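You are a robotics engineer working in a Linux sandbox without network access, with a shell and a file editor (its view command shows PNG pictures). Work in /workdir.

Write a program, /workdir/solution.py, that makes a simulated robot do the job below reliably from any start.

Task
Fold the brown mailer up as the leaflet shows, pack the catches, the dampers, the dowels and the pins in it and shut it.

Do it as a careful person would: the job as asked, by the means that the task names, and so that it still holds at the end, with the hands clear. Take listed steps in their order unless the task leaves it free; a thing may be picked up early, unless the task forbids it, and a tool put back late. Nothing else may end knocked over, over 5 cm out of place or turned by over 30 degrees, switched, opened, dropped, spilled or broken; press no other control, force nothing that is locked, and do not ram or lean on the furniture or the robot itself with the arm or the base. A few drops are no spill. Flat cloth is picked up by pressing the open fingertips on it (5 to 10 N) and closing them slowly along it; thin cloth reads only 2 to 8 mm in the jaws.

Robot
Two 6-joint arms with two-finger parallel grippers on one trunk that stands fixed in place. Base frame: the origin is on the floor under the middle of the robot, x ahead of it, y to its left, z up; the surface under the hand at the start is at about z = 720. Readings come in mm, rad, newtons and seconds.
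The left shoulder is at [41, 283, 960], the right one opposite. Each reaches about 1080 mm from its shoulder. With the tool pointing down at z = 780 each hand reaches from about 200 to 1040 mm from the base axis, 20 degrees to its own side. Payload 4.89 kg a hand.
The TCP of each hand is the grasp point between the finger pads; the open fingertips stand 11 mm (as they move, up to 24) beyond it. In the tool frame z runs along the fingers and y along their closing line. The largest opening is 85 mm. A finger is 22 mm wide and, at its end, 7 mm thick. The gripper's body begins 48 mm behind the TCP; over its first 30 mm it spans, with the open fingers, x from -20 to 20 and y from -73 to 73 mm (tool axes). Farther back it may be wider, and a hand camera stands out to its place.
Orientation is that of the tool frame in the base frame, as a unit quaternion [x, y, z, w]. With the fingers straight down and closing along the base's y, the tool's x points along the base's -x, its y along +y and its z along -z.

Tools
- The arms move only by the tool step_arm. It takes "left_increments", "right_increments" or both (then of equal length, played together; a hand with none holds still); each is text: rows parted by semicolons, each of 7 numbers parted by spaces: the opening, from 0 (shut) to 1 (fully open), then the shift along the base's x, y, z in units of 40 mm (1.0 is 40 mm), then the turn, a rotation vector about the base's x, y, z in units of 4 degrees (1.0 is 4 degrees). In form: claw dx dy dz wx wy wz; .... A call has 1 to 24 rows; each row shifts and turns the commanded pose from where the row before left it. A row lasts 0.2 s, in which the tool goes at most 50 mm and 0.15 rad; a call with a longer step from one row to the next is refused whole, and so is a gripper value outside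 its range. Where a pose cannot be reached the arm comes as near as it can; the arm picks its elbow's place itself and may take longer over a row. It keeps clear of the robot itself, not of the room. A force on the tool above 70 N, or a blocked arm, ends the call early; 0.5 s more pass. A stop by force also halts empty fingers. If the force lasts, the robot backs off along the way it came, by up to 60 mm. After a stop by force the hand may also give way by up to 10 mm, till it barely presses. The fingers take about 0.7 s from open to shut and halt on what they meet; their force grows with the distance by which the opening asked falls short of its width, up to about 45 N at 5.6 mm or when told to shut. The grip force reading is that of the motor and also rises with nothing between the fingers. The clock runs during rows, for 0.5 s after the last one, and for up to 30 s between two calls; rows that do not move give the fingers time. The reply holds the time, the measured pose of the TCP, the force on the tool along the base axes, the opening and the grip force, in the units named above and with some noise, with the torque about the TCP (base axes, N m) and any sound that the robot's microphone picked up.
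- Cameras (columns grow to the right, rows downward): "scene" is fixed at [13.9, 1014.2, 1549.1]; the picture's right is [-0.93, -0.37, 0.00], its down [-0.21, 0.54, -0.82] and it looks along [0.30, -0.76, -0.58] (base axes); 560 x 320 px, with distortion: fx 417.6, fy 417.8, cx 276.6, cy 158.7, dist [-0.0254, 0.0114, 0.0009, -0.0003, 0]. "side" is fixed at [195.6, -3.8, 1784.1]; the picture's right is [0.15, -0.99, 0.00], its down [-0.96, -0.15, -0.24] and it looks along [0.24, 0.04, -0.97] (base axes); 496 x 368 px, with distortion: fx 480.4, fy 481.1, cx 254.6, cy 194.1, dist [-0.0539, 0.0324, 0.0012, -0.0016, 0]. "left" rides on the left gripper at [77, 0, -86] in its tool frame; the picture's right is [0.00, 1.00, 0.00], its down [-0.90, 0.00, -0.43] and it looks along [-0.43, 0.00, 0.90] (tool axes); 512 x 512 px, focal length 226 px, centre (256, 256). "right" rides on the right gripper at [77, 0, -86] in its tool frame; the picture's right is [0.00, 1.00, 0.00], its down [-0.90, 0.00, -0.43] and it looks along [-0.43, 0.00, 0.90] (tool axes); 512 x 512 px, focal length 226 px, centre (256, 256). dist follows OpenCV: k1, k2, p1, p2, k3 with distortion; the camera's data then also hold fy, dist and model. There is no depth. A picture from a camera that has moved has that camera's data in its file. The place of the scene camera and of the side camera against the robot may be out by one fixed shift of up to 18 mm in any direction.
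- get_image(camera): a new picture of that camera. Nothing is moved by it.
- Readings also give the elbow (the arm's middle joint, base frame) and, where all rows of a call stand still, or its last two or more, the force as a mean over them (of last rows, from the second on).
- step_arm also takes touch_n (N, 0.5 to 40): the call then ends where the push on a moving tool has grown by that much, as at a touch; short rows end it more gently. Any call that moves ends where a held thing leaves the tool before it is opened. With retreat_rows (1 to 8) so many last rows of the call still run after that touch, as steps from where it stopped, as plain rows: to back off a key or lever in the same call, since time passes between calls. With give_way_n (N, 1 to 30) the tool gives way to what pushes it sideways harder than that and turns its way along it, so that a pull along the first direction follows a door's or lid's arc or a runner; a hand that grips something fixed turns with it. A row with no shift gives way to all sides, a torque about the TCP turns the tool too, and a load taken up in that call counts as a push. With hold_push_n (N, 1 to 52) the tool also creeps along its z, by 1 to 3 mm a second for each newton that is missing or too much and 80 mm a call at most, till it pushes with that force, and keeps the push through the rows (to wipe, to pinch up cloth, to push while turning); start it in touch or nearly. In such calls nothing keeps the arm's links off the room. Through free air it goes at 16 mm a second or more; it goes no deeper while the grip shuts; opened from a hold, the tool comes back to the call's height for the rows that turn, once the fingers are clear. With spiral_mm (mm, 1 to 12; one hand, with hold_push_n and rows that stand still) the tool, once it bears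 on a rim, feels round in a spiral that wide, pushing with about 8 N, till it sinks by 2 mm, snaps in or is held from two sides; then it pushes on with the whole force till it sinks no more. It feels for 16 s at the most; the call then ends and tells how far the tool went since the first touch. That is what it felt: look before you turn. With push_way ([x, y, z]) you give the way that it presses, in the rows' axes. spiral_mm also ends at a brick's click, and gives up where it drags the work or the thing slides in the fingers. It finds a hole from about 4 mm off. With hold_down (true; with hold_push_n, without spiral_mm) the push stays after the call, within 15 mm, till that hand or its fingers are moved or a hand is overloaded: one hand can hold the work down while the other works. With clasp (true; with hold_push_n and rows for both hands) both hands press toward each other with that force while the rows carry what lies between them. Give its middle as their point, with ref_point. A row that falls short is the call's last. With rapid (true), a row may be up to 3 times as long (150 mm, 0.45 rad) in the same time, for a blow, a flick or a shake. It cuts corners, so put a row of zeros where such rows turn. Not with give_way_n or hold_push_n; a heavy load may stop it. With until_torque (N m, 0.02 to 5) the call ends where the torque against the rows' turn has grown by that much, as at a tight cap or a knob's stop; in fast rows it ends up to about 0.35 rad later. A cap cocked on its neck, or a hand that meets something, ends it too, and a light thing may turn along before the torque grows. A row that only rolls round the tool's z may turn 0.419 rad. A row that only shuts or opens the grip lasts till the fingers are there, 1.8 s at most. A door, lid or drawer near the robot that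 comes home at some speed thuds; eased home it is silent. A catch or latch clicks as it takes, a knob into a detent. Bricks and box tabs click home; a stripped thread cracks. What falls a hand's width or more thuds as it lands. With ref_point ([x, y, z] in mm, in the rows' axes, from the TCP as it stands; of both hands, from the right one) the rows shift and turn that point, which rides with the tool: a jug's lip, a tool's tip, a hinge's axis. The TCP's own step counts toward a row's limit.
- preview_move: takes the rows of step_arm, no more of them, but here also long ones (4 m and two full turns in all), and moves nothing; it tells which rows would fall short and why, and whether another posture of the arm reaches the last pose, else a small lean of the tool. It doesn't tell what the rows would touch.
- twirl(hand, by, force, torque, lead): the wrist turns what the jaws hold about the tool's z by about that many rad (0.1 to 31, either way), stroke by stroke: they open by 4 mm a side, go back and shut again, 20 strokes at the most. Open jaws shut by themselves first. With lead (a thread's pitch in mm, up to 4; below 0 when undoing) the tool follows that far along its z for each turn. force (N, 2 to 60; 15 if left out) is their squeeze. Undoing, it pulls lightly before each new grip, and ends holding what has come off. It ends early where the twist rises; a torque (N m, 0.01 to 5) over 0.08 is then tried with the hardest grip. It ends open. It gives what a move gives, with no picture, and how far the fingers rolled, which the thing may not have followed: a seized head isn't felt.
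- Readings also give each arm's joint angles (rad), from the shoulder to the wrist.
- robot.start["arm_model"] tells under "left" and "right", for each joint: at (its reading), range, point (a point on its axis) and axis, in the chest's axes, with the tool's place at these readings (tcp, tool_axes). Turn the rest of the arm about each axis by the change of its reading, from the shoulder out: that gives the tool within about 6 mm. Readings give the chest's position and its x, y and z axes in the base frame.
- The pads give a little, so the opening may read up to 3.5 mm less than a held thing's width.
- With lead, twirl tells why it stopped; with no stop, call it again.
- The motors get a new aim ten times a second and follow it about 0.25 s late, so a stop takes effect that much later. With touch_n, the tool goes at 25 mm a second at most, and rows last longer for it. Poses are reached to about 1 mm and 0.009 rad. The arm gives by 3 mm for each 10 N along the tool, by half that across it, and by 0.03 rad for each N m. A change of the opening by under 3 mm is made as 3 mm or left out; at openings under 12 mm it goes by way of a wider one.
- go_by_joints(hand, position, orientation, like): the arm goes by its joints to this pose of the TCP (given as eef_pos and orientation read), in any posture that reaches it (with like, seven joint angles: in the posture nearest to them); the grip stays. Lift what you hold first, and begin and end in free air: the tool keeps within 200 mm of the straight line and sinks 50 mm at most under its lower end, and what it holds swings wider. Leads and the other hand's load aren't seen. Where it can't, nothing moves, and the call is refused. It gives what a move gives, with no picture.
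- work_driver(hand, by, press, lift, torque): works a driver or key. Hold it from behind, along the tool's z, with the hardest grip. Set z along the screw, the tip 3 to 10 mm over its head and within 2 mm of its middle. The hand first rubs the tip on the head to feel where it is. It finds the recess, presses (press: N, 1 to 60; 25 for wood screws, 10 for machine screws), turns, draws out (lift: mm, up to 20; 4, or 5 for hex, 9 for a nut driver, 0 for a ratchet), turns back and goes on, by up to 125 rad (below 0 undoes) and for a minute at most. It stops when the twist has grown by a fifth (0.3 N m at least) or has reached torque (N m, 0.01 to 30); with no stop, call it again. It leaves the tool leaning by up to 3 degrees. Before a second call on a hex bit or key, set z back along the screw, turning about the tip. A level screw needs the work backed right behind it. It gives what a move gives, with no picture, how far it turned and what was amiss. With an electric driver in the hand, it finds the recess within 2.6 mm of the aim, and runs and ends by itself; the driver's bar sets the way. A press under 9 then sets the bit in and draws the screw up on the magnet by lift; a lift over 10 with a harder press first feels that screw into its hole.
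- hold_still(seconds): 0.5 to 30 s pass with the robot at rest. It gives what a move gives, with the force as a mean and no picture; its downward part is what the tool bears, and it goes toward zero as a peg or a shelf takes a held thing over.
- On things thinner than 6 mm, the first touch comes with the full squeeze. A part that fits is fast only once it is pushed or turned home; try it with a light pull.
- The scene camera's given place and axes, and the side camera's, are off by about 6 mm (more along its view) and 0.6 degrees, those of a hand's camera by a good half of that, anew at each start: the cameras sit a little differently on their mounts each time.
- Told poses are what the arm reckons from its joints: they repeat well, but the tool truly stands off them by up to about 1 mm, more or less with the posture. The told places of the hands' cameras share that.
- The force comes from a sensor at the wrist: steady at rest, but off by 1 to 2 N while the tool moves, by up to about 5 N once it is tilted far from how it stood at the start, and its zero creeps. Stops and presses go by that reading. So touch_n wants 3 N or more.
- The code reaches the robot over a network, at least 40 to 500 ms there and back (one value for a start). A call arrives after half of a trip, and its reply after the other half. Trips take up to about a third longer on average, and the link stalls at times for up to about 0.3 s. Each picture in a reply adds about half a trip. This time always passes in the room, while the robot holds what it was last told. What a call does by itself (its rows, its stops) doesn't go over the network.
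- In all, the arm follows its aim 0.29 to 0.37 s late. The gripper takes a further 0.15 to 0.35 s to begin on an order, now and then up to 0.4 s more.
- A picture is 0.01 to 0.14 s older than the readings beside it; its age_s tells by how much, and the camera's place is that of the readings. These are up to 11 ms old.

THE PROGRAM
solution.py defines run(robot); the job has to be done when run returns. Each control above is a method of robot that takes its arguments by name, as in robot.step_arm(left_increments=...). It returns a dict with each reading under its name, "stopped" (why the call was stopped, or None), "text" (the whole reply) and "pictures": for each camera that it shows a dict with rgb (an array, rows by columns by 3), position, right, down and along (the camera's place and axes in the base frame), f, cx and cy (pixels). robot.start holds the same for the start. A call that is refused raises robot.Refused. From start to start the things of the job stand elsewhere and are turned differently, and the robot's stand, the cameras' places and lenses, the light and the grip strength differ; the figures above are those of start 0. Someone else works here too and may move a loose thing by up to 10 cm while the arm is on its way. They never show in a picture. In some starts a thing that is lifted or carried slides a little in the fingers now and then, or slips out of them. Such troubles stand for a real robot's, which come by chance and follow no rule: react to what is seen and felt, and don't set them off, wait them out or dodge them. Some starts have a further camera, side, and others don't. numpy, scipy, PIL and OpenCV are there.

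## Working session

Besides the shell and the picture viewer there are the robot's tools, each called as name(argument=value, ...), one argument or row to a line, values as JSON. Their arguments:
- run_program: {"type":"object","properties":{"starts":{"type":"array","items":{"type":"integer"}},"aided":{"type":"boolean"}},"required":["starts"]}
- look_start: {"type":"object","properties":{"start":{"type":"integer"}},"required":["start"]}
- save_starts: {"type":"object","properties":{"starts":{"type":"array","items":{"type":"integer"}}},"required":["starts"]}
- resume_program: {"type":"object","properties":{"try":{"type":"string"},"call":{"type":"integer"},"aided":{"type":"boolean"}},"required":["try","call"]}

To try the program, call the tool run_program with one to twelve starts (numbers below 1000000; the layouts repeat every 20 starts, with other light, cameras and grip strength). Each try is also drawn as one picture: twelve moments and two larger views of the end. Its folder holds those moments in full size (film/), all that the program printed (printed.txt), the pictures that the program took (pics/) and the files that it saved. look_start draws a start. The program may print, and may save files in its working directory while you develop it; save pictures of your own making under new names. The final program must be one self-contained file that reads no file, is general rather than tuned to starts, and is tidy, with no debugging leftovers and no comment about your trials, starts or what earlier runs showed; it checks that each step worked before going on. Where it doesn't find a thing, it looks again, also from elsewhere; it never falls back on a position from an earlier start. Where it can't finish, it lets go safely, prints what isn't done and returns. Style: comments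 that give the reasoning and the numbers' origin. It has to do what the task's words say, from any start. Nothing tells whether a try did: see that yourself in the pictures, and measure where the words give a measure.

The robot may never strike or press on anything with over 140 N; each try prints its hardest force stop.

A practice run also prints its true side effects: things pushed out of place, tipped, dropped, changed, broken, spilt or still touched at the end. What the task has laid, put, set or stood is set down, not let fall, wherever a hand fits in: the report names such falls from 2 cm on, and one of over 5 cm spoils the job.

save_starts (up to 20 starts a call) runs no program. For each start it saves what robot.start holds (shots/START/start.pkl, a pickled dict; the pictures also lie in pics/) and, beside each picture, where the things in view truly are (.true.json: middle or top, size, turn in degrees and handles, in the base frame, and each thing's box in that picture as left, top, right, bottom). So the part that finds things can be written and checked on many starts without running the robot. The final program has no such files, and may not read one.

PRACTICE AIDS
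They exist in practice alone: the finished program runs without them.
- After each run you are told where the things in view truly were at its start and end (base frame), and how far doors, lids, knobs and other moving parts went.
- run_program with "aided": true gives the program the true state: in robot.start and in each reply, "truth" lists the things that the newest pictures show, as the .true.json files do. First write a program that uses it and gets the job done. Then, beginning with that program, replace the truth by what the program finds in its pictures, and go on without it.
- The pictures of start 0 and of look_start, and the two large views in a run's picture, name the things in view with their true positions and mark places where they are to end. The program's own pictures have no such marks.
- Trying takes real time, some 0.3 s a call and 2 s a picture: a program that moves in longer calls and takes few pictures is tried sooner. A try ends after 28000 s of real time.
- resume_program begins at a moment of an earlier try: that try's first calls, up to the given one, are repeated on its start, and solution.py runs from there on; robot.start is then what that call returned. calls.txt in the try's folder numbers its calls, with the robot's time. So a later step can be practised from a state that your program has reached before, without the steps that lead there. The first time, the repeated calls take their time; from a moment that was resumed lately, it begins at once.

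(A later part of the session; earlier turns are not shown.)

```bash
cd /workdir; cat src/e_main.py; cat src/z_dev.py; cat src/mk.py
```

```text
# ---------------------------------------------------------------- the job

def succeeds(name, *actions):
    """Whatever goes wrong, be it a failed check or a refused call, the hands must still get to let go."""
    try:
        for action in actions:
            action()
    except Exception as trouble:
        print('%s: %s' % (name, trouble))
        if not isinstance(trouble, Snag): print('EXC', traceback.format_exc()[-700:])  #D
        print('SNAG'); JOB[0].rig.shoot(); JOB[0].rig.robot.get_image(camera='scene'); peek(JOB[0], 'snag')  #D
        return False
    return True


def run(robot):
    robot = Spy(robot)  #D
    job = Job(robot)
    left, right = job.hands
    steps = [('finding the things', job.survey),
             ('laying the blank ready', job.lay_out),
             ('raising the back and front walls', job.fold_back),
             ('folding the left ears', partial(job.fold_ears, left)),
             ('folding the right ears', partial(job.fold_ears, right)),
             ('raising the right side', partial(job.raise_side, right)),
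             ('raising the left side', partial(job.raise_side, left)),
             ('locking the sides', job.lock_sides),
             *[('packing the ' + carton.name, partial(job.pack, carton)) for carton in job.cartons],
             ('folding the wings and the flap', job.fold_lid),
             ('shutting the lid', job.shut)]
    first = restore(job); JOB.append(job)  #D
    for k, (name, step) in enumerate(steps):
        if k < first: continue  #D
        checkpoint(job, k, name)  #D
        if k >= STOP: return  #D
        # Each step skips what is done already, so it can simply be begun again.
        if not (succeeds(name, step) or any(succeeds(name, job.recover, step) for _ in range(RETRIES))):
            succeeds('letting go', job.release)
            print('Not done: ' + ', '.join(name for name, _ in steps[k:]))
            return
    print('The mailer is folded, packed and shut.')

# ================================================================ DEV
import pickle, base64, zlib, time, traceback
_log = open('log.txt', 'w')
def print(*a, end='\n'):
    _log.write(' '.join(('%.1f' % x if isinstance(x, float) else str(x)) for x in a) + end); _log.flush()
np.set_printoptions(suppress=True, precision=1, linewidth=200)
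JOB = []; SIDE = [True]; CALLS = [0]; SEEN = {}; NEW = set(); AIDED = [False]; NPIC = [0]
class Spy:
    def __init__(self, robot): self.robot = robot; self.start = robot.start; self.Refused = robot.Refused
    def step_arm(self, **k): CALLS[0] += 1; NEW.clear(); return self.robot.step_arm(**k)
    def get_image(self, **k):
        CALLS[0] += 1; r = self.robot.get_image(**k); t = r.get('truth') or []
        for x in (t['things'] if isinstance(t, dict) else t): SEEN[x['name']] = x; NEW.add(x['name']); AIDED[0] = True
        return r
def note(r):
    odd = [l for l in r['text'].split('\n') if l and not l.startswith(('t:', 'left_', 'right_', 'chest', 'left joints', 'right joints', 'stops so'))]
    if odd: print('NOTE #%d' % CALLS[0], re.sub(r'; the commanded pose.*?("|\')', '', str(odd)).replace('the force on the tool changed by as much as was asked', 'touch').replace('stopped in row ', 'r')[:160])
def short(n): return ''.join(w[0] for w in n.replace('brown mailer ', '').split()).upper()
def abbr(k): return k[0].upper() + k[1] if isinstance(k, str) else 'LR'[k[1] > 0] + ''.join(w[0] for w in k[0].split())
def true_pose():
    a = []; b = []
    for (n, k), p in TRUTHPTS.items():
        t = SEEN.get(('brown mailer ' + n).strip())
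        if t and t['name'] in NEW and ((n, k) == ('', 'centre') or k == 'pivot' and n.endswith(('outer wall', 'front wall', 'back wall')) or FLAT[0]):
            q = t['handles'][0] if k == 'h' else t[k]; a.append(complex(*p)); b.append(complex(*q[:2]))
    m = SEEN.get('brown mailer')
    if len(a) < 3: return m and m['name'] in NEW and (*m['centre'][:2], m['yaw'])
    a = np.array(a); b = np.array(b); r = ((b - b.mean()) * np.conj(a - a.mean())).sum(); r /= abs(r); o = b.mean() - r * a.mean()
    return o.real, o.imag, np.degrees(np.angle(r))
FLAT = [True]; LASTEST = {}; LASTTRU = {}
def trace(job, tag, tally, shots, state=None):
    q = state or job.state; FLAT[0] = not any(v for k, v in q.items() if k not in ('x', 'y', 'yaw'))
    t = true_pose() if AIDED[0] else None
    err = t and vec(*Frame(*t).into(Frame.of(q).origin)[:2], wrap(q['yaw'] - t[2]))
    est = ' '.join('%s%.0f' % (abbr(k), v) for k, v in q.items() if k not in ('x', 'y', 'yaw') and abs(v) > 6 and v != 90 and abs(v - LASTEST.get(k, 0)) > 5); LASTEST.update(q)
    tru = ' '.join('%s%.0f' % (short(n), SEEN[n]['now']) for n in sorted(NEW) if abs(SEEN[n].get('now', 0) - LASTTRU.get(n, 0)) > 3); LASTTRU.update({n: SEEN[n].get('now', 0) for n in NEW})
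    print('#%d' % CALLS[0], tag, vec(q['x'], q['y'], q['yaw']), 'ag %.2f' % agreement(tally), '' if err is None else err, est, tru and '| ' + tru)
    ims = []
    for sh in shots[-4:]:
        im = sh.rgb.copy(); im[~sh.seen] = im[~sh.seen] * .7 + (0, 0, 40)
        for o in MAILER.outlines(q): cv2.polylines(im, [np.round(16 * np.clip(sh.project(o), -2000, 2000)).astype('i4')], True, (0, 255, 255), 1, cv2.LINE_AA, 4)
        ims.append(im[:400])
    cv2.imwrite('fit_%03d.jpg' % CALLS[0], np.hstack(ims)[:, :, ::-1])
    pickle.dump((q, [(sh.hand.name, sh.hand.mount, sh.hand.grey, sh.position, sh.axes, sh.f, cv2.imencode('.png', sh.rgb)[1], np.packbits(sh.seen)) for sh in shots], {n: SEEN[n] for n in NEW}), open('fit_%03d.pkl' % CALLS[0], 'wb'))
def trace_carton(job, c, tag=""):
    t = SEEN.get(c.name) if c.name in NEW else None
    print('#%d' % CALLS[0], tag + c.name, 'top %g' % c.top, job.box.into(c.frame.origin)[:2].round(), round(wrap(c.state['yaw'] - job.box.yaw)), 'q %.2f %.2f' % c.quality, vec(*c.frame.into(t['centre']), wrap(t['yaw'] - c.state['yaw']), t['tilt']) if t else '')
def rep(h, X, tag=''):
    print('  ' + h.name[0], tag, h.at(X) - h.aim(X), 'F', h.force(X).round(), h.width, 'g%.0f' % h.squeeze)
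def dump(o):
    if isinstance(o, (Hand, Frame, Table, Carton)): return (type(o).__name__, {k: dump(v) for k, v in vars(o).items() if k not in ('rig', 'label', 'probes')})
    return o
def checkpoint(job, i, name):
    print('== %d' % i, name, 'at call', CALLS[0])
    d = {k: dump(v) for k, v in vars(job).items() if k not in ('rig', 'left', 'right', 'hands', 'cartons', 'holder')}
    pickle.dump((CALLS[0], d, [dump(h) for h in job.hands], [c.state for c in job.cartons], job.holder and job.holder.name), open('cp_%d.pkl' % i, 'wb'))
def restore(job):
    if not RESUME: SIDE[0] = 'side' in job.rig.last['pictures']; return 0
    try: job.rig.robot.robot.get_image(camera='side'); CALLS_EXTRA = 1
    except job.rig.robot.Refused: SIDE[0] = False; CALLS_EXTRA = 0
    AIDED[0] = 'truth' in job.rig.last
    def make(o):
        if isinstance(o, tuple) and o and o[0] in ('Frame', 'Table'):
            x = object.__new__(globals()[o[0]]); vars(x).update({k: make(v) for k, v in o[1].items()}); return x
        return o
    CALLS[0], d, hands, cs, holder = pickle.loads(zlib.decompress(base64.b64decode(RESUME[1])))
    vars(job).update({k: make(v) for k, v in d.items() if k != 'packed'}); CALLS[0] += CALLS_EXTRA
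    if 'locked' not in d: job.locked = {s for s in (1, -1) if job.angle('inner', s) == 90}
    job.rig.clicks = 2 * len(job.locked); job.rolled = set(job.locked)
    for h, (_, v) in zip(job.hands, hands): vars(h).update(v)
    for c, s in zip(job.cartons, cs): c.state = s
    job.holder = holder and getattr(job, holder)
    return RESUME[0]
def peek(job, tag, *cams):
    if not AIDED[0]: return
    job.rig.run()
    for c in cams or ('side', 'scene'):
        if c != 'side' or SIDE[0]: job.rig.robot.get_image(camera=c)
    FLAT[0] = job.state.get('back', 0) < 5; t = true_pose()
    print('#%d' % CALLS[0], tag, 'brown mailer' in NEW and SEEN['brown mailer']['tilt'] or '', t and vec(*job.box.into((t[0], t[1], 720))[:2], wrap(t[2] - job.box.yaw)), ' '.join('%s%.0f' % (short(n), SEEN[n]['now']) for n in sorted(NEW) if abs(SEEN[n].get('now', 0) - LASTTRU.get(n, 0)) > 1.5)); LASTTRU.update({n: SEEN[n].get('now', 0) for n in NEW})
FAULT = {}; SKIP = [False]; INJECT = {}
def fault(job, hand, carton):
    if carton.name not in FAULT: return
    xf = FAULT.pop(carton.name); box = job.box
    k = next(i for i, (p, R, w) in enumerate(hand.path) if abs(box.into(p + R @ hand.point)[0]) < 170 and box.into(p + R @ hand.point)[2] > 77)
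    del hand.path[k + 1:]; hand.p, hand.R, _ = hand.path[k]; s = math.copysign(1, hand.aim(box)[0]); x, y = carton.slot
    hand.to(box, (s * xf, -15 + (y + 9) * (165 - xf) / (165 - abs(x)), 78), speed=100).rest()
    hand.wait(3, min(85, carton.length + 12)).settle()
    if not SKIP[0]: need(job.carry(hand, carton), 'lost (injected)')
    hand.to(box, (-hand.side * 50, -30, 150), -90 + 90 * hand.side, (0, 0), 0, END, rate=40).settle()
    job.rig.shoot(hand); peek(job, 'drop')
    t = SEEN[carton.name]; print('DROP', carton.name, xf, carton.name in NEW, box.into(t['centre']), t['tilt'], wrap(t['yaw'] - box.yaw))
    hand.to(box, (hand.side * 230, -30, 190), -90, speed=220, rate=40)
    return True
def margin(hand, poses):
    m = min(math.dist((p - 266 * R[:, 2])[:2], (60, -420 * hand.side)) for p, R, w in poses)
    if m < 297: print('TIGHT #%d' % (CALLS[0] + 1), hand.name, m)
# mk.py [final] | [from RUN STAGE] [to STAGE]
import sys,glob,pickle,base64,zlib,re,py_compile
a=sys.argv[1:]; P='/workdir/src/'
s=''.join(open(f).read() for f in sorted(glob.glob(P+'[a-e]_*.py')))
if 'final' in a: s=''.join(l for l in s.splitlines(True) if not l.rstrip().endswith('#D'))
else:
    s+=open(P+'z_dev.py').read()+'TRUTHPTS = %r\n'%{k:tuple(map(float,v.round(1))) for k,v in pickle.load(open('/workdir/dev/truthpts.pkl','rb')).items()}
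    r=None
    if 'from' in a:
        run,i=a[a.index('from')+1:][:2]; d=sorted(glob.glob('/workdir/runs/%s*'%run))[-1]; raw=open(d+'/cp_%s.pkl'%i,'rb').read()
        r=(int(i),base64.b64encode(zlib.compress(raw))); print('resume',d.split('/')[-1],'call',pickle.loads(raw)[0])
    s+='RESUME = %r\nSTOP = %d\n'%(r,int(a[a.index('to')+1]) if 'to' in a else 99)
open('/workdir/solution.py','w').write(s); py_compile.compile('/workdir/solution.py',doraise=True)
```

```bash
cd /workdir; cat src/c_lay.py
```

```text
# ---------------------------------------------------------------- the scene, and laying the blank ready

HULL = flat(cv2.convexHull(np.vstack(MAILER.outlines(dict(x=0, y=0, yaw=0)))[:, :2].astype('f4'))[:, 0])
HUB = vec(0, 45, 0)           # the middle of the smallest circle round the blank
WALL = 58                     # the height of the finished walls
PLACE = dict(x=8, y=8, yaw=4)  # how far the mailer is expected to have crept between two looks


def distances(places, outlines):
    """How far each place lies outside the nearest of these outlines."""
    outlines = [outline[:, :2].astype('f4') for outline in outlines]
    return vec(*(min(-cv2.pointPolygonTest(outline, (x, y), True) for outline in outlines) for x, y in places))


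class Scene:
    """What is known of the table, the mailer and the cartons."""

    def __init__(self, robot):
        self.rig = Rig(robot)
        self.left, self.right = self.hands = self.rig.hands
        self.cartons = make_cartons()
        self.state = self.table = self.bench = self.stand = self.holder = None
        self.failed = []          # the cages with which the blank's last slides have broken off

    @property
    def box(self): return Frame.of(self.state)

    @property
    def stands(self): return bool(self.state) and self.state.get('back', 0) > 40

    @staticmethod
    def rise(hand, speed=220):
        """Go straight up, over everything: the upright lid is 215 high, and the leaflet 265."""
        hand.point = vec(*END)
        return hand.by(BASE, (0, 0, max(0, 290 - hand.aim(BASE)[2])), speed=speed)

    def step_aside(self, hand, speed=220):
        """Rise, and wait upright on the hand's own side, out of the other one's way."""
        self.rise(hand, speed).to(BASE, (480, -hand.side * 330, 290), 180, (0, 0), speed=speed).run()

    def overlook(self, x, y, turn, lean=0, z=320):
        """Pictures from high above, with the cameras turned outward by this much."""
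        for hand in self.hands:
            s = hand.side
            self.rise(hand).to(BASE, (x, -s * y, z), 180 + s * turn, (0, -s * lean), 85, END, 220).wait()
        self.rig.run()
        return self.rig.shoot()

    def survey(self):
        """Find everything. The blank also serves to calibrate the cameras, seen with them turned three ways."""
        shots = []
        for x, y in ((0, 0), (-60, 90), (70, -40)):
            shots += self.overlook(450 + x, 220 + y, 0) + self.overlook(560 + x, 190 + y, -90, 20, 300)
            shots += self.overlook(640 + x, 220 + y, 90)
            state = search_mailer(shots[-6:], dict(x=540, y=0, yaw=0), 260, 180)
            self.state, tally = fit(MAILER, state, PLACE, shots, [s.card for s in shots], (12, 7, 4, 3, 3), calibrate=1)
            self.table = Table(shots)
            missing = [c.name for c in self.cartons if not c.find(shots, self.table.places(6))]
            missing += ['mailer'] * (agreement(tally) < .7) + ['leaflet'] * (not self.table.found)
            trace(self, 'survey', tally, shots); print(self.left.mount, self.right.mount, self.table.front, self.table.left, self.table.right, vec(*self.table.dbg[1].values()), missing)  #D
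            if not missing:
                return self.choose_bench()
        raise Snag('cannot find the ' + ', '.join(missing))

    def choose_bench(self):
        """The blank is folded between the arms, lid away from the robot, its front edge 25 mm onto the table.

        Low, leaning hands clear the chest from x = 275 on (the floor's middle at 384), and easily from 470 on."""
        nearest = max(self.table.front + 134, 384)

        def cost(place):
            x, y = place
            gap = self.table.gap(Frame(x, y, -90).out(HULL)).min()
            return 5 * max(0, 16 - gap) + .1 * abs(y) + .3 * abs(x - max(nearest, 470))

        x, y = min(lattice(nearest, nearest + 50, -80, 80, 5), key=cost)
        # With its walls up the mailer needs less room, and stands as near to the easy distance as the table allows.
        self.bench, self.stand = Frame(x, y, -90), Frame(max(self.table.front + 85, 470), 0, -90)
        print('bench', x, y, self.table.gap(self.bench.out(HULL)).min())  #D

    def review(self):
        """Find the flat blank and the cartons anew: any of them may have been moved."""
        shots = []
        for x, y, turn in ((190, 250, 90), (130, 220, 0), (330, 330, 90)):
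            shots += self.overlook(max(self.table.front + x, 450), y, turn)
            state = search_mailer(shots, self.state, 140, 60)
            state, tally = fit(MAILER, state, PLACE, shots, [s.card for s in shots])
            missing = [c.name for c in self.cartons if not c.find(shots, self.table.places(6))]
            trace(self, 'review', tally, shots, state)  #D
            if agreement(tally) > .7:
                self.state = state
                if not missing:
                    return
        raise Snag('cannot find the ' + ', '.join(missing or ['mailer']))

    # ------------------------------------------------------------ cartons

    def hand_for(self, place):
        """Each hand keeps to its own side of the mailer, so that the arms never cross."""
        return self.left if place[1] > (self.box if self.stands else self.bench).origin[1] else self.right

    @staticmethod
    def hand_balls(frame, lean, place):
        """Middles and radii that cover the open hand at a carton, leaning toward its camera."""
        R = frame.R @ attitude(-90, 0, -lean)
        return [np.array(part) for part in zip(*balls(sum(hand_rods(85), []), frame.out(place) - 16 * R[:, 2], R))]

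    def clears_mailer(self, hand_balls):
        """The standing mailer counts as two blocks: the tray, and the lid with its wings and some room behind."""
        middles, radii = hand_balls
        points = self.box.into(middles)
        return not self.stands or all(
            (np.linalg.norm(points - np.clip(points, low, high), axis=1) > radii).all()
            for low, high in (((-102, -58, 0), (102, 58, 60)), ((-137, 48, 55), (137, 90, 220))))

    def fits(self, hand, frame, lean, place=(0, 0, 8)):
        """Can the open hand stand at a carton like this, clear of the leaflet, the mailer and the robot itself?"""
        middles, radii = hand_balls = self.hand_balls(frame, lean, place)
        return (hand.can_reach(frame.out(place), frame.R @ attitude(-90, 0, -lean))
                and (self.table.gap(middles) > radii).all() and self.clears_mailer(hand_balls))

    @staticmethod
    def grip_frame(carton):
        """The carton's frame, turned so that a hand with spin -90 has its camera on the robot's side."""
        return Frame(carton.state['x'], carton.state['y'], 180 + carton.state['yaw'] % 180)

    def base_at(self, carton):
        """What a carton at its place would lie on: the table, the mailer's floor or the top of a side wall."""
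        x, y, _ = np.abs(self.box.into(carton.frame.origin))
        return 0 if not self.stands or x > 104 or y > 56 else BOARD if x < 85 else WALL

    def hover(self, carton):
        """Bring a hand's camera straight above a carton, where its coloured sides don't show."""
        frame, box, hand = self.grip_frame(carton), self.box, self.hand_for(carton.frame.origin)
        # The hand may stand 77 mm past the carton, and needs another 150 to the other hand.
        if hand.side * (hand.other.aim(BASE)[1] - frame.origin[1]) < 227:
            self.step_aside(hand.other)
        # The camera stands 77 mm beside the tool's axis and 110 mm back, so a lean of 15 degrees moves it by 30.
        if self.base_at(carton):
            place = box.into(frame.origin)[0] - hand.side * 77, -30, 130
            return self.travel(hand, box, place, -90 + 90 * hand.side, (0, 0), 0).settle()
        views = [(y, z, lean) for z in (130, 250)
                 for y, lean in ((77, 0), (47, -15), (17, -30), (107, 15), (30, 0), (30, 15), (0, 25), (-30, 15))]
        y, z, lean = next(((y, z, lean) for y, z, lean in views if self.fits(hand, frame, lean, (0, y, z))), views[-1])
        return self.travel(hand, frame, (0, y, z), -90, (0, -lean), 85).settle()

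    def spot(self, carton):
        """Look at a carton, and from farther off if it has gone, till it is seen lying where it was thought to be."""
        def seen(shots, places, base=0):
            # The labels of cartons that are packed already must not be taken for this one's.
            outside = places[(np.abs(self.box.into(flat(places))[:, :2]) > (110, 70)).any(1) | (not self.stands)]
            return not base and carton.find(shots, outside) or carton.find_by_colour(shots, places, self.state, base)

        places = self.table.places(5)
        places = places[self.table.gap(flat(places) + BASE.origin) > 0]
        for _ in range(5):
            before, base, hand = carton.frame.origin, self.base_at(carton), self.hover(carton)
            if not seen(self.rig.shoot(hand), places[np.linalg.norm(places - before[:2], axis=1) < 160], base):
                x = max(self.table.front + 150, 450)
                need(any(seen(self.overlook(x, y, turn), places) for y, turn in ((300, 90), (330, 0), (180, 0))),
                     'cannot find the ' + carton.name)
            elif math.dist(before, carton.frame.origin) < 20 and base == self.base_at(carton):
                trace_carton(self, carton)  #D
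                return hand
            trace_carton(self, carton, 'rough')  #D
        raise Snag('the %s will not lie still' % carton.name)

    def travel(self, hand, frame, place, spin, lean, w, point=END):
        """Go to a place; over everything, unless it is near."""
        hand.point = vec(*END)
        here, there = hand.aim(BASE), BASE.into(frame.out(place))
        if math.dist(here[:2], there[:2]) > 130:
            self.rise(hand)
            R = frame.R @ attitude(spin, *lean)
            top = next((z for z in range(290, 150, -20) if hand.can_reach(frame.out((*place[:2], z)), R)), 150)
            hand.to(frame, (*place[:2], top), spin, lean, w, speed=220)
        return hand.to(frame, place, spin, lean, w, point)

    def take(self, hand, carton, lean):
        """Grip a carton by its ends, and lift it over the others. Where it could meet something, the hand feels."""
        frame, z = self.grip_frame(carton), carton.grip
        above, w = (max(z + 20, WALL + 12), carton.span + 10) if carton.base else (z + 20, min(carton.span + 20, 85))
        hand.to(frame, (0, 0, above + 32), -90, (0, -lean), w, (0, 0, reach(carton.span)))
        hand.to(frame, (0, 0, above), speed=80).settle()
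        hand.to(frame, (0, 0, z), speed=15).wait().run(touch_n=8)
        if hand.at(frame)[2] < z + 2:
            # 6 mm short of the width gives the full squeeze.
            hand.wait(5, carton.span - 7).run()
            print('grip', carton.name, hand.width, hand.squeeze)  #D
            hand.loaded = self.holds(hand, carton)
            if hand.loaded:
                hand.to(frame, (0, 0, z + 28), speed=60)
                return True
            hand.wait(4, w).settle()
        hand.to(frame, (0, 0, above + 72))
        return False

    @staticmethod
    def holds(hand, carton):
        """The pads give, so the opening may read up to 3.5 mm less than the carton's length."""
        return abs(hand.width - carton.span) < 3.6

    def carry(self, hand, carton):
        """Run the path with a carton in the hand, and tell whether it is still there. A lost one is expected below."""
        try:
            hand.wait().run(carrying=True)
        except Snag:
            if self.holds(hand, carton) and 'left the tool' not in str(self.rig.last['stopped']):
                raise
        carton.state = Frame(*hand.at(BASE)[:2], hand.angles[0] + 90).state
        hand.loaded = self.holds(hand, carton)
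        if not hand.loaded:
            hand.by(BASE, (0, 0, 70)).run()
        return hand.loaded

    @staticmethod
    def set_down(hand, opening, newtons=6):
        """Run the last, slow part of a carton's way down till it touches, and let go."""
        hand.wait().run(touch_n=newtons)
        hand.loaded = False
        return hand.wait(4, min(opening, 85)).settle()

    def keep_free(self, path):
        """Outlines that the blank sweeps on its way, and those in which the hands work low or round the upright lid."""
        outlines = [frame.out(HULL) for frame in path]
        # The blank goes 74 mm toward the robot while its back wall is folded.
        outlines += [self.bench.out(HULL), self.bench.out(HULL - (0, 74, 0)), self.stand.out(HULL)]
        beside = rectangle(-340, 340, -70, 40)
        behind = [(-255, 0), (255, 0), (255, 110), (190, 175), (-190, 175), (-255, 110)]
        return outlines + [self.stand.out(flat(beside)), self.stand.out(flat(behind))]

    def in_the_way(self, carton, outlines):
        """Does it lie in one of these outlines, or where the leaning hand couldn't take it for packing?"""
        frame = self.grip_frame(carton)
        # No carton reaches farther than 40 mm from its middle.
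        return (distances([frame.origin[:2]], outlines)[0] < 50
                or not self.fits(self.hand_for(frame.origin), frame, 15))

    def park(self, carton, outlines):
        """Set a carton down on the nearest free place from which it can be packed."""
        hand = self.spot(carton)
        start = self.grip_frame(carton)
        lean = next((lean for lean in (0, 15, -15, -30) if self.fits(hand, start, lean)), 0)
        places = self.table.places(20, 75)
        for other in self.cartons:
            if other is not carton:
                places = places[np.linalg.norm(places - other.frame.origin[:2], axis=1) > 110]
        places = sorted(places[distances(places, outlines) > 65], key=lambda place: math.dist(place, start.origin[:2]))
        goals = (Frame(x, y, -90) for x, y in places if self.hand_for((x, y)) is hand)
        goal = next((goal for goal in goals if self.table.gap(np.linspace(start.origin, goal.origin, 9)[2:]).min() > 70
                     and all(self.fits(hand, goal, angle) for angle in (lean, 20))), None)
        need(goal, 'no free place for the ' + carton.name)
        print('park', carton.name, start.origin[:2], goal.origin[:2], lean)  #D
        if self.take(hand, carton, lean) and self.carry(hand.to(goal, (0, 0, 36), -90, (0, -lean)), carton):
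            hand.to(goal, (0, 0, 18), speed=40).run(carrying=True)
            self.set_down(hand.to(goal, (0, 0, 7.5), speed=10), carton.length + 16).by(BASE, (0, 0, 80))

    # ------------------------------------------------------------ sliding the blank

    def route(self, turn):
        """Frames that take the blank to the bench, drawn toward the robot wherever the leaflet is in the way."""
        start, goal = self.box, self.bench
        shift = goal.out(HUB) - start.out(HUB)
        n = math.ceil(max(abs(turn) / 3, np.linalg.norm(shift) / 10))
        gap = min(14, *(self.table.gap(frame.out(HULL)).min() - 1 for frame in (start, goal)))

        def frame(k, pull):
            yaw = start.yaw + turn * k / n
            return Frame(*(start.out(HUB) + shift * k / n - turn_z(yaw) @ HUB)[:2] - (pull, 0), yaw)

        pulls = [next(pull for pull in range(0, 400, 2) if self.table.gap(frame(k, pull).out(HULL)).min() >= gap)
                 for k in range(n + 1)]
        return [frame(k, pull) for k, pull in enumerate(pulls)]

    @staticmethod
    def nook(hand, cage, play, z=0):
        """The arguments of Hand.to that stand one finger in the corner between an ear and a side.

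        The hands take opposite corners. A finger's sloping back would ride up on the board, so its pad faces the side,
        and a lean lifts the other finger."""
        (u, v), spin, w = -hand.side * vec(*cage[:2]), cage[2], 50
        place = u * (144.5 + 11 + play), v * (55.5 + BALL + play), BALL + z
        return place, spin, (0, 8 * v), w, (0, -v * cos(spin) * (w / 2 + BALL), reach(w) - BALL)

    def stroke(self, path, cage):
        """The part of the path that the hands can do in this cage, without crossing or turning right round."""
        spin = (cage[2] + path[0].yaw) % 360 - 180
        for k, frame in enumerate(path):
            nooks = [self.nook(hand, cage, 7) for hand in self.hands]
            left, right = tips = [frame.out(nook[0]) for nook in nooks]
            reached = all(hand.can_reach(tip, frame.R @ attitude(cage[2], *nook[2]))
                          for hand, tip, nook in zip(self.hands, tips, nooks))
            if not reached or left[1] - right[1] < 100 or abs(spin + frame.yaw - path[0].yaw) > 135:
                return path[:k]
        return path

    def best_cage(self, path):
        """The cage that gets farthest and has not just failed. Of equals, that whose pads push along with the turn."""
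        def merit(cage):
            steps = len(self.stroke(path, cage))
            return steps > 1, -self.failed.count(cage), steps, -cage[0] * cage[1] * (path[-1].yaw - path[0].yaw)

        return max(((u, v, spin) for u in (1, -1) for v in (1, -1) for spin in (0, 180)), key=merit)

    def plan_slide(self):
        """Shift and turn at once. If the turn would take a corner out of reach, the blank first comes nearer."""
        routes = self.route(wrap(self.bench.yaw - self.box.yaw)), self.route(0)
        return max(routes, key=lambda path: len(self.stroke(path, self.best_cage(path))) > 1)

    def slide(self, path):
        """Cage the blank between two fingertips, with play so that it isn't squeezed, and move it along."""
        cage = self.best_cage(path)
        path = self.stroke(path, cage)
        self.failed.append(cage)
        print('stroke', cage, len(path), path and vec(*path[-1].origin[:2], path[-1].yaw))  #D
        need(len(path) > 1, 'cannot get at the blank')

        def both(frame, play, heights, **how):
            for hand, z in zip(self.hands, heights):
                hand.to(frame, *self.nook(hand, cage, play, z), **how)

        start = path[0]
        for hand in self.hands:
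            self.travel(hand, start, *self.nook(hand, cage, 7, 70)).wait()
        self.rig.run()
        shots = self.rig.shoot()
        state, tally = fit(MAILER, self.state, PLACE, shots, [s.card for s in shots], calibrate=.3)
        trace(self, 'cage', tally, shots, state)  #D
        if agreement(tally) < .6 or math.dist(Frame.of(state).origin, start.origin) > 8:
            return
        # Feel for the table, unless the finger is beyond its edge: a tip 2 mm too high would pass over the board.
        start = Frame.of(state)
        for z, speed in ((20, 80), (5, 25), (-2, 5)):
            both(start, 7, (z, z), speed=speed)
        self.left.wait(), self.right.rest()
        heights = [max(hand.at(start)[2] - BALL, -.5) for hand in self.hands]
        print('table', vec(*heights)); self.left.tare(); self.right.tare()  #D
        if max(heights) < 2:
            both(start, 7, heights, steps=1)
            both(start, 1.5, heights, steps=2)
            for before, frame in zip(path, path[1:]):
                both(frame, 1.5, heights, steps=math.ceil(math.dist(before.origin, frame.origin) / 14))
            self.left.wait(); self.right.rest(); rep(self.left, frame); rep(self.right, frame)  #D
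            both(path[-1], 6, heights, steps=3)
            self.state.update(path[-1].state)
        for hand in self.hands:
            hand.by(BASE, (0, 0, 40), speed=80)
        self.rig.run()

    def lay_out(self):
        """Bring the blank to the bench, and first the cartons out of its way."""
        for _ in range(12):                                   # a half turn takes several strokes
            ready = math.dist(self.box.origin, self.bench.origin) < 8 and abs(wrap(self.box.yaw + 90)) < 4
            path = [self.box] if ready else self.plan_slide()
            outlines = self.keep_free(path)
            blocking = [carton for carton in self.cartons if self.in_the_way(carton, outlines)]
            if ready and not blocking:
                return
            # The farthest goes first, and so leaves the nearer places to the others.
            for carton in sorted(blocking, key=lambda carton: -abs(carton.state['y'])):
                self.park(carton, outlines)
            if not blocking:
                self.slide(path)
                self.failed.clear()
            self.review()
        raise Snag('the blank does not come to its place')
```

```bash
cd /workdir; sed -n 1,330p src/d_fold.py
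```

```text
# ---------------------------------------------------------------- folding, packing and shutting

HINGE = vec(54, BOARD / 2)    # (y, z) of the back wall's crease
LID_HINGE = vec(54, 56.6)     # the lid's crease, once the back wall stands
SKIN = BALL + BOARD / 2       # from the middle of a fingertip to the middle of the board that it touches
PUSH = 45                     # the x at which the lid is pushed: near the hand that holds, or the mailer would turn
GRIP = 25                     # the x at which the front wall is taken: clear of its thumb notch
HOLD = 35                     # the same where the other hand works inside the mailer, and needs room
RUN_UP = 20                   # the jaws reach their full squeeze on thin board if they shut in one go from this far
SQUARE = 75                   # the least angle of a folded ear; one that was wiped all the way keeps 81 to 89
FIRM = 10                     # the least squeeze that keeps the board from turning between the pads


def front_edge(back, front=0):
    """The front wall's edge while the back wall lies flat and the two creases stand at these angles."""
    return vec(GRIP, *(HINGE + polar(108, 180 - back) + polar(55, 180 - back - front)))


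class Job(Scene):
    """The steps of the leaflet. Each is written for the right side, and mirrored by the hand's side s."""

    def __init__(self, robot):
        super().__init__(robot)
        self.rolled, self.locked = set(), set()               # the sides that have been begun, and those finished

    def angle(self, name, side=None): return self.state.get((name, side) if side else name, 0)

    def recognise(self, shots, state, folded):
        """Fit the mailer to the pictures, beginning with this state, and keep the result if they bear it out."""
        cards = [shot.card for shot in shots]
        # Creases that are held or locked at exactly 90 degrees stay so; the others may be off by a few.
        slack = {**PLACE, **{name: 4 for name in MAILER.panels if name != 'floor' and state.get(name) != 90}}
        state = fit(MAILER, state, slack, shots, cards, (12, 6))[0]
        for name in folded:
            state[name] = scan_fold(shots, state, name, range(0, 126, 5))
        state, tally = fit(MAILER, state, slack, shots, cards, (7, 4, 3), .3 * (len(shots) - 1))
        trace(self, 'look', tally, shots, state)  #D
        if agreement(tally) > .6:
            self.state = state
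        return agreement(tally) > .6

    def look(self, folded=(), hands=None):
        """Find the mailer anew with the free hands. folded gives the angles expected of creases just worked."""
        hands = hands or [hand for hand in self.hands if hand is not self.holder]
        expected = {**self.state, **dict(folded)}
        # At the first place the camera stands over the mailer's middle line, and sees past the ears of both walls.
        for x, y, z, lean in ((200, 77, 190, 30), (180, 40, 290, 15)):
            for hand in hands:
                hand.to(self.box, (hand.side * x, y, z), -90, (hand.side * lean, 0), 0, END).wait()
            self.rig.run()
            shots = self.rig.shoot(*hands)
            # If it isn't where it was, someone may have moved it by up to 100 mm.
            if (self.recognise(shots, expected, folded)
                    or self.recognise(shots, search_mailer(shots, expected, 140, 50), folded)):
                return shots
        raise Snag('the mailer is not where and as it should be')

    def press(self, hand, place, spin, lean, newtons):
        """Bear down on a place with the shut fingers. The arm gives by 1 mm for 3 N along the tool, or 6 N across."""
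        box, place = self.box, vec(*place)
        hand.to(box, place + (0, 0, 20), spin, lean, 0, TIP).wait(3).run().tare()
        hand.to(box, place + (0, 0, 9), speed=25).to(box, place + (0, 0, 2), speed=6).rest()
        for _ in range(5):
            x, y, z = hand.force(box)
            if abs(z - newtons) < 3 and math.hypot(x, y) < 2.5:
                break
            hand.by(box, (x / 6, y / 6, (z - newtons) / 3) if z > 2 else (0, 0, -4), speed=6).rest()
        rep(hand, box, 'press')  #D
        need(hand.force(box)[2] > newtons / 2 and hand.at(box)[2] > place[2] - 2, 'found nothing to press on')

    def pinched(self, hand, what):
        """Check that the jaws hold one layer of board, not none and not two. A slack grip is taken anew."""
        for _ in range(3):
            if hand.squeeze < FIRM:
                print('SLACK', what, hand.squeeze, hand.width)  #D
                hand.wait(2, RUN_UP).wait(4, 0).run()
        rep(hand, self.box, what)  #D
        need(BOARD - 1.2 < hand.width < 2 * BOARD - .5, 'did not get hold of the ' + what)

    # ------------------------------------------------------------ the back and front walls

    def lift_front(self):
        """Nothing gets under flat board. So one hand pins the back wall, and a pad of the other lifts the front edge
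        by friction, far enough to leave the crease between them bent."""
        box, hand, w = self.box, self.right, 60
        self.left.to(box, (GRIP - 10, 72, 80), 180, (-30, 0), 0, TIP)
        hand.to(box, (GRIP, -117, 80), 0, (0, -4), w, (0, w / 2 + BALL, reach(w) - BALL)).run()
        self.press(self.left, (GRIP - 10, 72, BOARD), 180, (-30, 0), 20)
        hand.to(box, (GRIP, -117, 9)).wait(3).run().tare()
        hand.to(box, (GRIP, -117, 1.8), speed=5).rest()
        z = hand.at(box)[2] - 1
        rep(hand, box, 'table')  #D
        # With the tip pressed on the table, so that it can't ride over, feel for the edge at -109.
        for y in np.arange(-114, -102, .7):
            if hand.to(box, (GRIP, y, z), speed=5).rest().force(box)[1] < -7:
                break
        rep(hand, box, 'edge')  #D
        # The push grows to about 14 N as the crease stiffens, and the pad leans back to stay under the edge.
        for back in np.interp(np.arange(1, 31), range(0, 31, 6), (0, 2, 6, 12, 18, 25)):
            inward = y + 109 + np.interp(back, (2, 20), (0, 5))
            place = front_edge(back, min(.45 * back, 9)) + (0, *polar(inward, -1.2 * back)) + (0, 0, z - .5)
            hand.to(box, place, lean=(0, -np.interp(back, (.5, 6), (4, 34))), speed=12, rate=15)
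        hand.rest()
        rep(hand, box, 'lifted')  #D
        need(hand.force(box)[1] < -4, 'the front edge slipped off the finger')
        hand.to(box, (GRIP, -130, 30), speed=40)

    def fold_back(self):
        """Fold the back wall upside down: wall and lid stay on the table, and the floor is turned over them."""
        if self.stands:
            return
        self.lay_out()
        self.lift_front()
        box, hand, w = self.box, self.right, 50
        hand.to(box, (GRIP, -122, 14), 0, (0, -34), w, (0, w / 2, reach(w) - 12), 60)
        for back in range(4, 56, 3):
            hand.to(box, front_edge(back, 3), speed=50)
        # The fingers go 63 mm in, past the front wall onto the floor, so that the front crease is held flat.
        hand.to(box, front_edge(55), lean=(0, -35), point=(0, (w - BOARD) / 2, 24 - 63), speed=40)
        hand.to(box, front_edge(55), w=RUN_UP, point=(0, (RUN_UP - BOARD) / 2, 24 - 63), steps=4).wait()
        hand.to(box, front_edge(55), w=0, point=(0, 0, 24 - 63), speed=30).wait(4).run()
        self.pinched(hand, 'floor')
        self.left.by(box, (0, 0, 12), speed=30).by(box, (-80, 40, 40)).to(box, (-300, 0, 200), -90, (0, 0)).run()
        # 135 degrees is as far as it goes, for the ears then meet the sides. That needs room from the leaflet.
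        hand.to(box, (GRIP, 54, 1), lean=(0, 0), point=(0, 0, 124)).to(box, (GRIP, -20, 1), speed=60)
        hand.to(box, (GRIP, -20, .5), lean=(0, 45), rate=25).rest()
        self.pinched(hand, 'floor')
        hand.to(box, (GRIP, -20, 1.5), lean=(0, 0)).to(box, (GRIP, 54, 1.5), speed=60)
        # Take hold of the front wall alone, and lay the floor down by it: the back wall and the lid rise.
        hand.wait(3, RUN_UP).settle().to(box, (GRIP, 54, 109.5), point=(0, 0, 44), speed=60).wait()
        hand.wait(5, 0).run()
        self.pinched(hand, 'front wall')
        for back in range(85, -1, -5):
            lean = 0, np.interp(back, (0, 50, 90), (-10, -40, 0))
            hand.to(box, (GRIP, *(HINGE + polar(108, 180 - back))), lean=lean, speed=60)
        # With the floor on the table, tilting the hand bends the front wall to 135 degrees too.
        stand = self.stand
        hand.to(stand, (GRIP, -54, 2), 0, (0, 0), speed=60).to(stand, (GRIP, -54, .5), lean=(0, 45), rate=25).wait()
        hand.to(stand, (GRIP, -54, .5), lean=(0, 0)).rest()
        self.pinched(hand, 'front wall')
        self.holder = hand
        self.state.update(stand.state, front=90)
        self.look({'back': 65})
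        need(self.stands, 'the back wall does not stand')

    def pinch_front(self, hand):
        """Hold the mailer by its front wall, upright and pressed lightly on the table."""
        box, s = self.box, hand.side
        y = min(-62, -41 - 55 * cos(self.angle('front')))     # the outer pad passes 9 mm outside the leaning wall
        hand.to(box, (s * HOLD, y, 95), -90 + 90 * s, (s * 15, 0), 44, END).settle()
        hand.to(box, (s * HOLD, y, 35), speed=60).to(box, (s * HOLD, -59, 22), speed=60)
        hand.to(box, (s * HOLD, -54, 22), w=RUN_UP, steps=3).wait(4, 0)
        hand.by(box, (0, 0, -.7)).rest()
        self.pinched(hand, 'front wall')
        self.holder, self.state['front'] = hand, 90

    def astray(self, distance, angle):
        box, stand = self.box, self.stand
        return math.dist(box.origin, stand.origin) > distance or abs(wrap(box.yaw - stand.yaw)) > angle

    def hold_front(self, hand):
        """Make this hand the holder, and bring the mailer back to its stand if it has wandered."""
        if self.holder is hand:
            return
        if self.holder:
            self.let_go()
        self.pinch_front(hand)
        s, stand = hand.side, self.stand
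        if self.astray(15, 4):
            hand.to(stand, (s * HOLD, -54, 21.5), -90 + 90 * s, (s * 15, 0), speed=50, rate=15).rest()
            self.state.update(stand.state)
            self.look()

    def let_go(self, next_holder=None):
        """Let go of the front wall. It springs back to 68 degrees, unless a locked side holds its ear."""
        hand, self.holder = self.holder, next_holder
        hand.point = vec(*END)
        hand.wait(4, 36).settle().by(self.box, (hand.side * 15, -5, 80))
        hand.to(self.box, (hand.side * 220, -20, 200), -90, (0, 0)).run()
        self.look({'front': 88 if self.locked else 68})

    def fetch_back(self):
        """Return the open tray to its stand if it has been moved: farther off, the leaning hands run out of reach."""
        if self.astray(35, 8) and self.angle('lid') < 30:
            self.hold_front(self.right)
            self.let_go()

    # ------------------------------------------------------------ the ears and the sides

    def fold_ears(self, hand):
        """Wipe both ears of one side round to 165 degrees with the shut fingers, so that they stay square.

        An ear that stood out farther would overhang the side and bear it down. With a lean of 50 degrees the hand's
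        upper knuckle passes 20 mm outside the lid's wing."""
        s = hand.side
        for t, name in ((-1, 'front ear'), (1, 'back ear')):
            if self.angle(name, s) < SQUARE:
                self.hold_front(hand.other)
                box, wall = self.box, 90 if t < 0 else self.angle('back')
                hand.to(box, (s * 210, t * 90, 70), -90, (s * 50, 0), 0, KNOB).settle().to(box, (s * 133, t * 88, 24))
                # The finger's middle goes round 34 mm from the ear's crease and 14 behind its face.
                # The ear of a leaning wall rises as it turns, and the finger with it, or it would slip underneath.
                for a in np.linspace(-10, 165, 19):
                    u, v = polar(34, a) + polar(14, a - 90)
                    z = 24 + max(v, 0) * cos(wall)
                    hand.to(box, (s * (95 + u), t * (54 + ((z - 4) * cos(wall) - v) / sin(wall)), z), speed=40)
                hand.wait().to(box, (s * 72, t * 8, 30), speed=80).to(box, (s * 100, t * 8, 85), speed=100)
                hand.to(box, (s * 200, t * 8, 85))
        ears = ('front ear', s), ('back ear', s)
        shot = self.look(dict.fromkeys(ears, 88), [hand])[0]
        self.state.update({ear: ear_angle(shot, self.state, ear) for ear in ears})
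        print('ears', *map(self.angle, ears))  #D
        need(min(map(self.angle, ears)) >= SQUARE, 'an ear is not folded in')

    def raise_side(self, hand):
        """The holder lifts the front edge, and the back edge stays down. That lets a finger under a side.

        Pushed up to 95 degrees, the side keeps about 40: enough to get the jaws round it later."""
        s, holder = hand.side, hand.other
        if self.angle('outer', s) > 31:
            return
        self.hold_front(holder)
        box, y = self.box, -34
        hand.to(box, (s * 245, y, 50), -90, (s * 45, 0), 0, KNOB).settle().to(box, (s * 235, y, 13), speed=60).run()
        # 42 mm leave 30 under the side, for a finger that is 22 high. The wall tilts along, to spare its crease,
        # and the mailer comes forward, to keep the sinking lid off the leaflet.
        crease, lift, tilt = vec(0, -54, 0), vec(0, -8, 42), vec(-10, 0, 0)
        holder.by(box, lift, speed=50).swing(box, crease + lift, tilt).rest()
        peek(self, 'rock'); rep(holder, box)  #D
        hand.to(box, (s * 198, y, 15), speed=60).run()
        holder.swing(box, crease + lift, -tilt).by(box, -lift, speed=50)
        hand.wait(3)
        # The shut fingers, 20 mm thick, swing up behind the side, 92 mm from its crease.
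        for a in range(15, 96, 5):
            x, z = (98, BOARD / 2) + polar(92, a) + polar(10 + BOARD / 2, a - 90)
            hand.to(box, (s * x, y, z), speed=50)
        hand.wait().to(box, (s * 200, y, 110), speed=80).run()
        self.look({('outer', s): 40})
        need(self.angle('outer', s) > 31, 'a side wall has not risen')

    def hold_lid(self, hand):
        """Take the sagging lid by its flap and bring it upright, and the back wall with it."""
        box, s, x = self.box, hand.side, hand.side * 50
        y, z = box.into(MAILER.outlines(self.state)[list(MAILER.panels).index('flap')][4])[1:] - HINGE
        sag = math.degrees(math.atan2(z, y))
        print('sag', sag)  #D

        def on_lid(r, a): return (x, *(HINGE + polar(r, a)))

        # The flap ends 210 mm from the back wall's crease. The open jaws come over it, draw it up, and shut on the lid.
        hand.to(box, (s * 200, 60, 260), -90 + 90 * s, (0, 10), 60, END)
        hand.to(box, on_lid(235, sag), lean=(0, 15)).settle()
        hand.to(box, on_lid(180, sag), speed=80).to(box, on_lid(175, 75), speed=60)
        hand.to(box, on_lid(150, 75), w=30, steps=4).to(box, on_lid(150, 75), w=RUN_UP, steps=2).wait(5, 0)
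        hand.swing(box, (0, *HINGE), (15, 0, 0)).rest().tare().by(box, (0, 0, -4), speed=6).rest()
        self.pinched(hand, 'lid')
        hand.hold_down(12)                                    # 4 N of friction, for a push of 3 at the front corner
        self.state.update(back=89, lid=0, flap=0)

    def span(self, hand, inner, outer, steps=None):
        """Put the ends of the two pads at these places."""
        s, jaw = hand.side, vec(*outer) - inner
        w, skew = np.linalg.norm(jaw), math.degrees(math.atan2(-jaw[1], jaw[0]))
        lean = polar(math.degrees(math.asin(-jaw[2] / w)), -skew) * (s, 1)
        return hand.to(self.box, (inner + jaw / 2) * (s, 1, 1), -90 - s * skew, lean, w, (0, 0, reach(w)), steps=steps)

    def turn_over(self, hand, skew):
        """The inner finger pushes a side up, and its inner wall over the ears. Returns where that finger ends."""
        s, y, jaw = hand.side, -10, vec(56, 0, -16)
        need(self.angle('outer', s) > 28, 'the side has sunk')
        self.rolled.add(s)
        self.span(hand, vec(228, y, 110), (228, y, 110) + jaw).settle()
        self.span(hand, vec(228, y, 26), (228, y, 26) + jaw, 5)
        # The side reaches 114 mm from its crease. The finger's sloping back pushes it up from below that edge.
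        for a in range(24, 91, 3):
            if a > 45:
                # The outer finger swings clear of the front wall, which leans out by 25 mm, or else of the side.
                y, jaw = (y - 17 / 15, jaw + vec(-45, -65, -20) / 15) if skew else (y, jaw + vec(14, 0, -10) / 15)
            offset = np.interp(a, (30, 90), (14, 19)), np.interp(a, (30, 90), (-18, -26))
            x, z = (98, BOARD / 2) + polar(114, a) + offset
            self.span(hand, vec(x, y, z), (x, y, z) + jaw, 2 if a == 24 else 1)
        # Once the outer wall stands against the ears, the inner wall turns on about the wall's top.
        for a in range(95, 136 if skew else 171, 5):
            radius, behind = np.interp(a, (90, 135, 170), (33, 30, 37)), np.interp(a, (90, 135, 170), (19, 12, 5))
            x, z = (95, 56.6) + polar(radius, a) + polar(behind, a - 90)
            self.span(hand, vec(x, y, z), (x, y, z) + jaw, 1)
        hand.wait()
        return vec(x, y, z)

    def push_back(self, hand):
        """A side that has sprung open is still curled over the ears, so the outer finger alone can stand it up."""
        y, jaw = -10, vec(50, 0, -50)
        self.span(hand, vec(160, y, 110), (160, y, 110) + jaw).settle()
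        for a in range(35, 91, 5):
            x, z = (98 + BOARD / 2, BOARD / 2) + polar(47, a)
            self.span(hand, (x, y, z) - jaw, (x, y, z), 8 if a == 35 else 1)
        peek(self, 'pushed', 'side', 'scene', hand.name); rep(hand, self.box)  #D
        return vec(60, y, 68)

    def push_corner(self, hand, inner):
        """With the jaws skew, the outer pad pushes the front wall upright and backs the outer wall at the same time."""
        self.span(hand, inner + (0, 19, 0), (91, -56, 46), 10).rest()
        self.span(hand, vec(70, 0, 66), (92.4, -57, 44), 8).rest()
        self.span(hand, vec(64, -4, 42), (92.6, -57.5, 40), 6).rest()
        peek(self, 'deeper'); rep(hand, self.box)  #D
        # The pad, 22 mm wide, rolls round the corner till the jaws are square to the wall.
        for skew, along, z in ((50, -5, 32), (40, 1, 30), (30, 7, 30), (15, 13, 30), (0, 19, 30)):
            out = polar(1, -skew)
            outer = (99.35, -55) + polar(along, 90 - skew) - (.5 + max(0, along - 11) * sin(skew) / cos(skew)) * out
            inner = outer - out * (outer[0] + 11 * sin(skew) - 74) / cos(skew)
            self.span(hand, vec(*inner, z), (*outer, z), 4)

    def roll_side(self, hand):
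        """Roll a side over its ears and clamp it. They pass under its top only if the front and back wall are upright.

        On the first side the other hand holds the back; on the second that is held already, and it holds the front."""
        s, box, first = hand.side, self.box, not self.locked
        if INJECT.pop(('miss', s), 0): self.rolled.add(s); self.state.update({('outer', s): 50, ('top', s): 42, ('inner', s): 60}); need(False, 'injected miss')  #D
        inner = self.push_back(hand) if self.sprung(hand) else self.turn_over(hand, first)
        self.state.update({('outer', s): 50, ('top', s): 42, ('inner', s): 60})      # as it springs open if this fails
        if first:
            self.push_corner(hand, inner)
        else:
            self.span(hand, inner, (99, -10, 49), 5).wait(4)
            self.span(hand, vec(64, -10, 42), (99, -10, 40), 6).rest()
            rep(hand, box, 'deeper')  #D
            self.span(hand, vec(74, -10, 30), (99, -10, 30), 4)
        # The tabs drag on the floor for the last 20 degrees, so the inner wall is pushed home by its lower edge.
```

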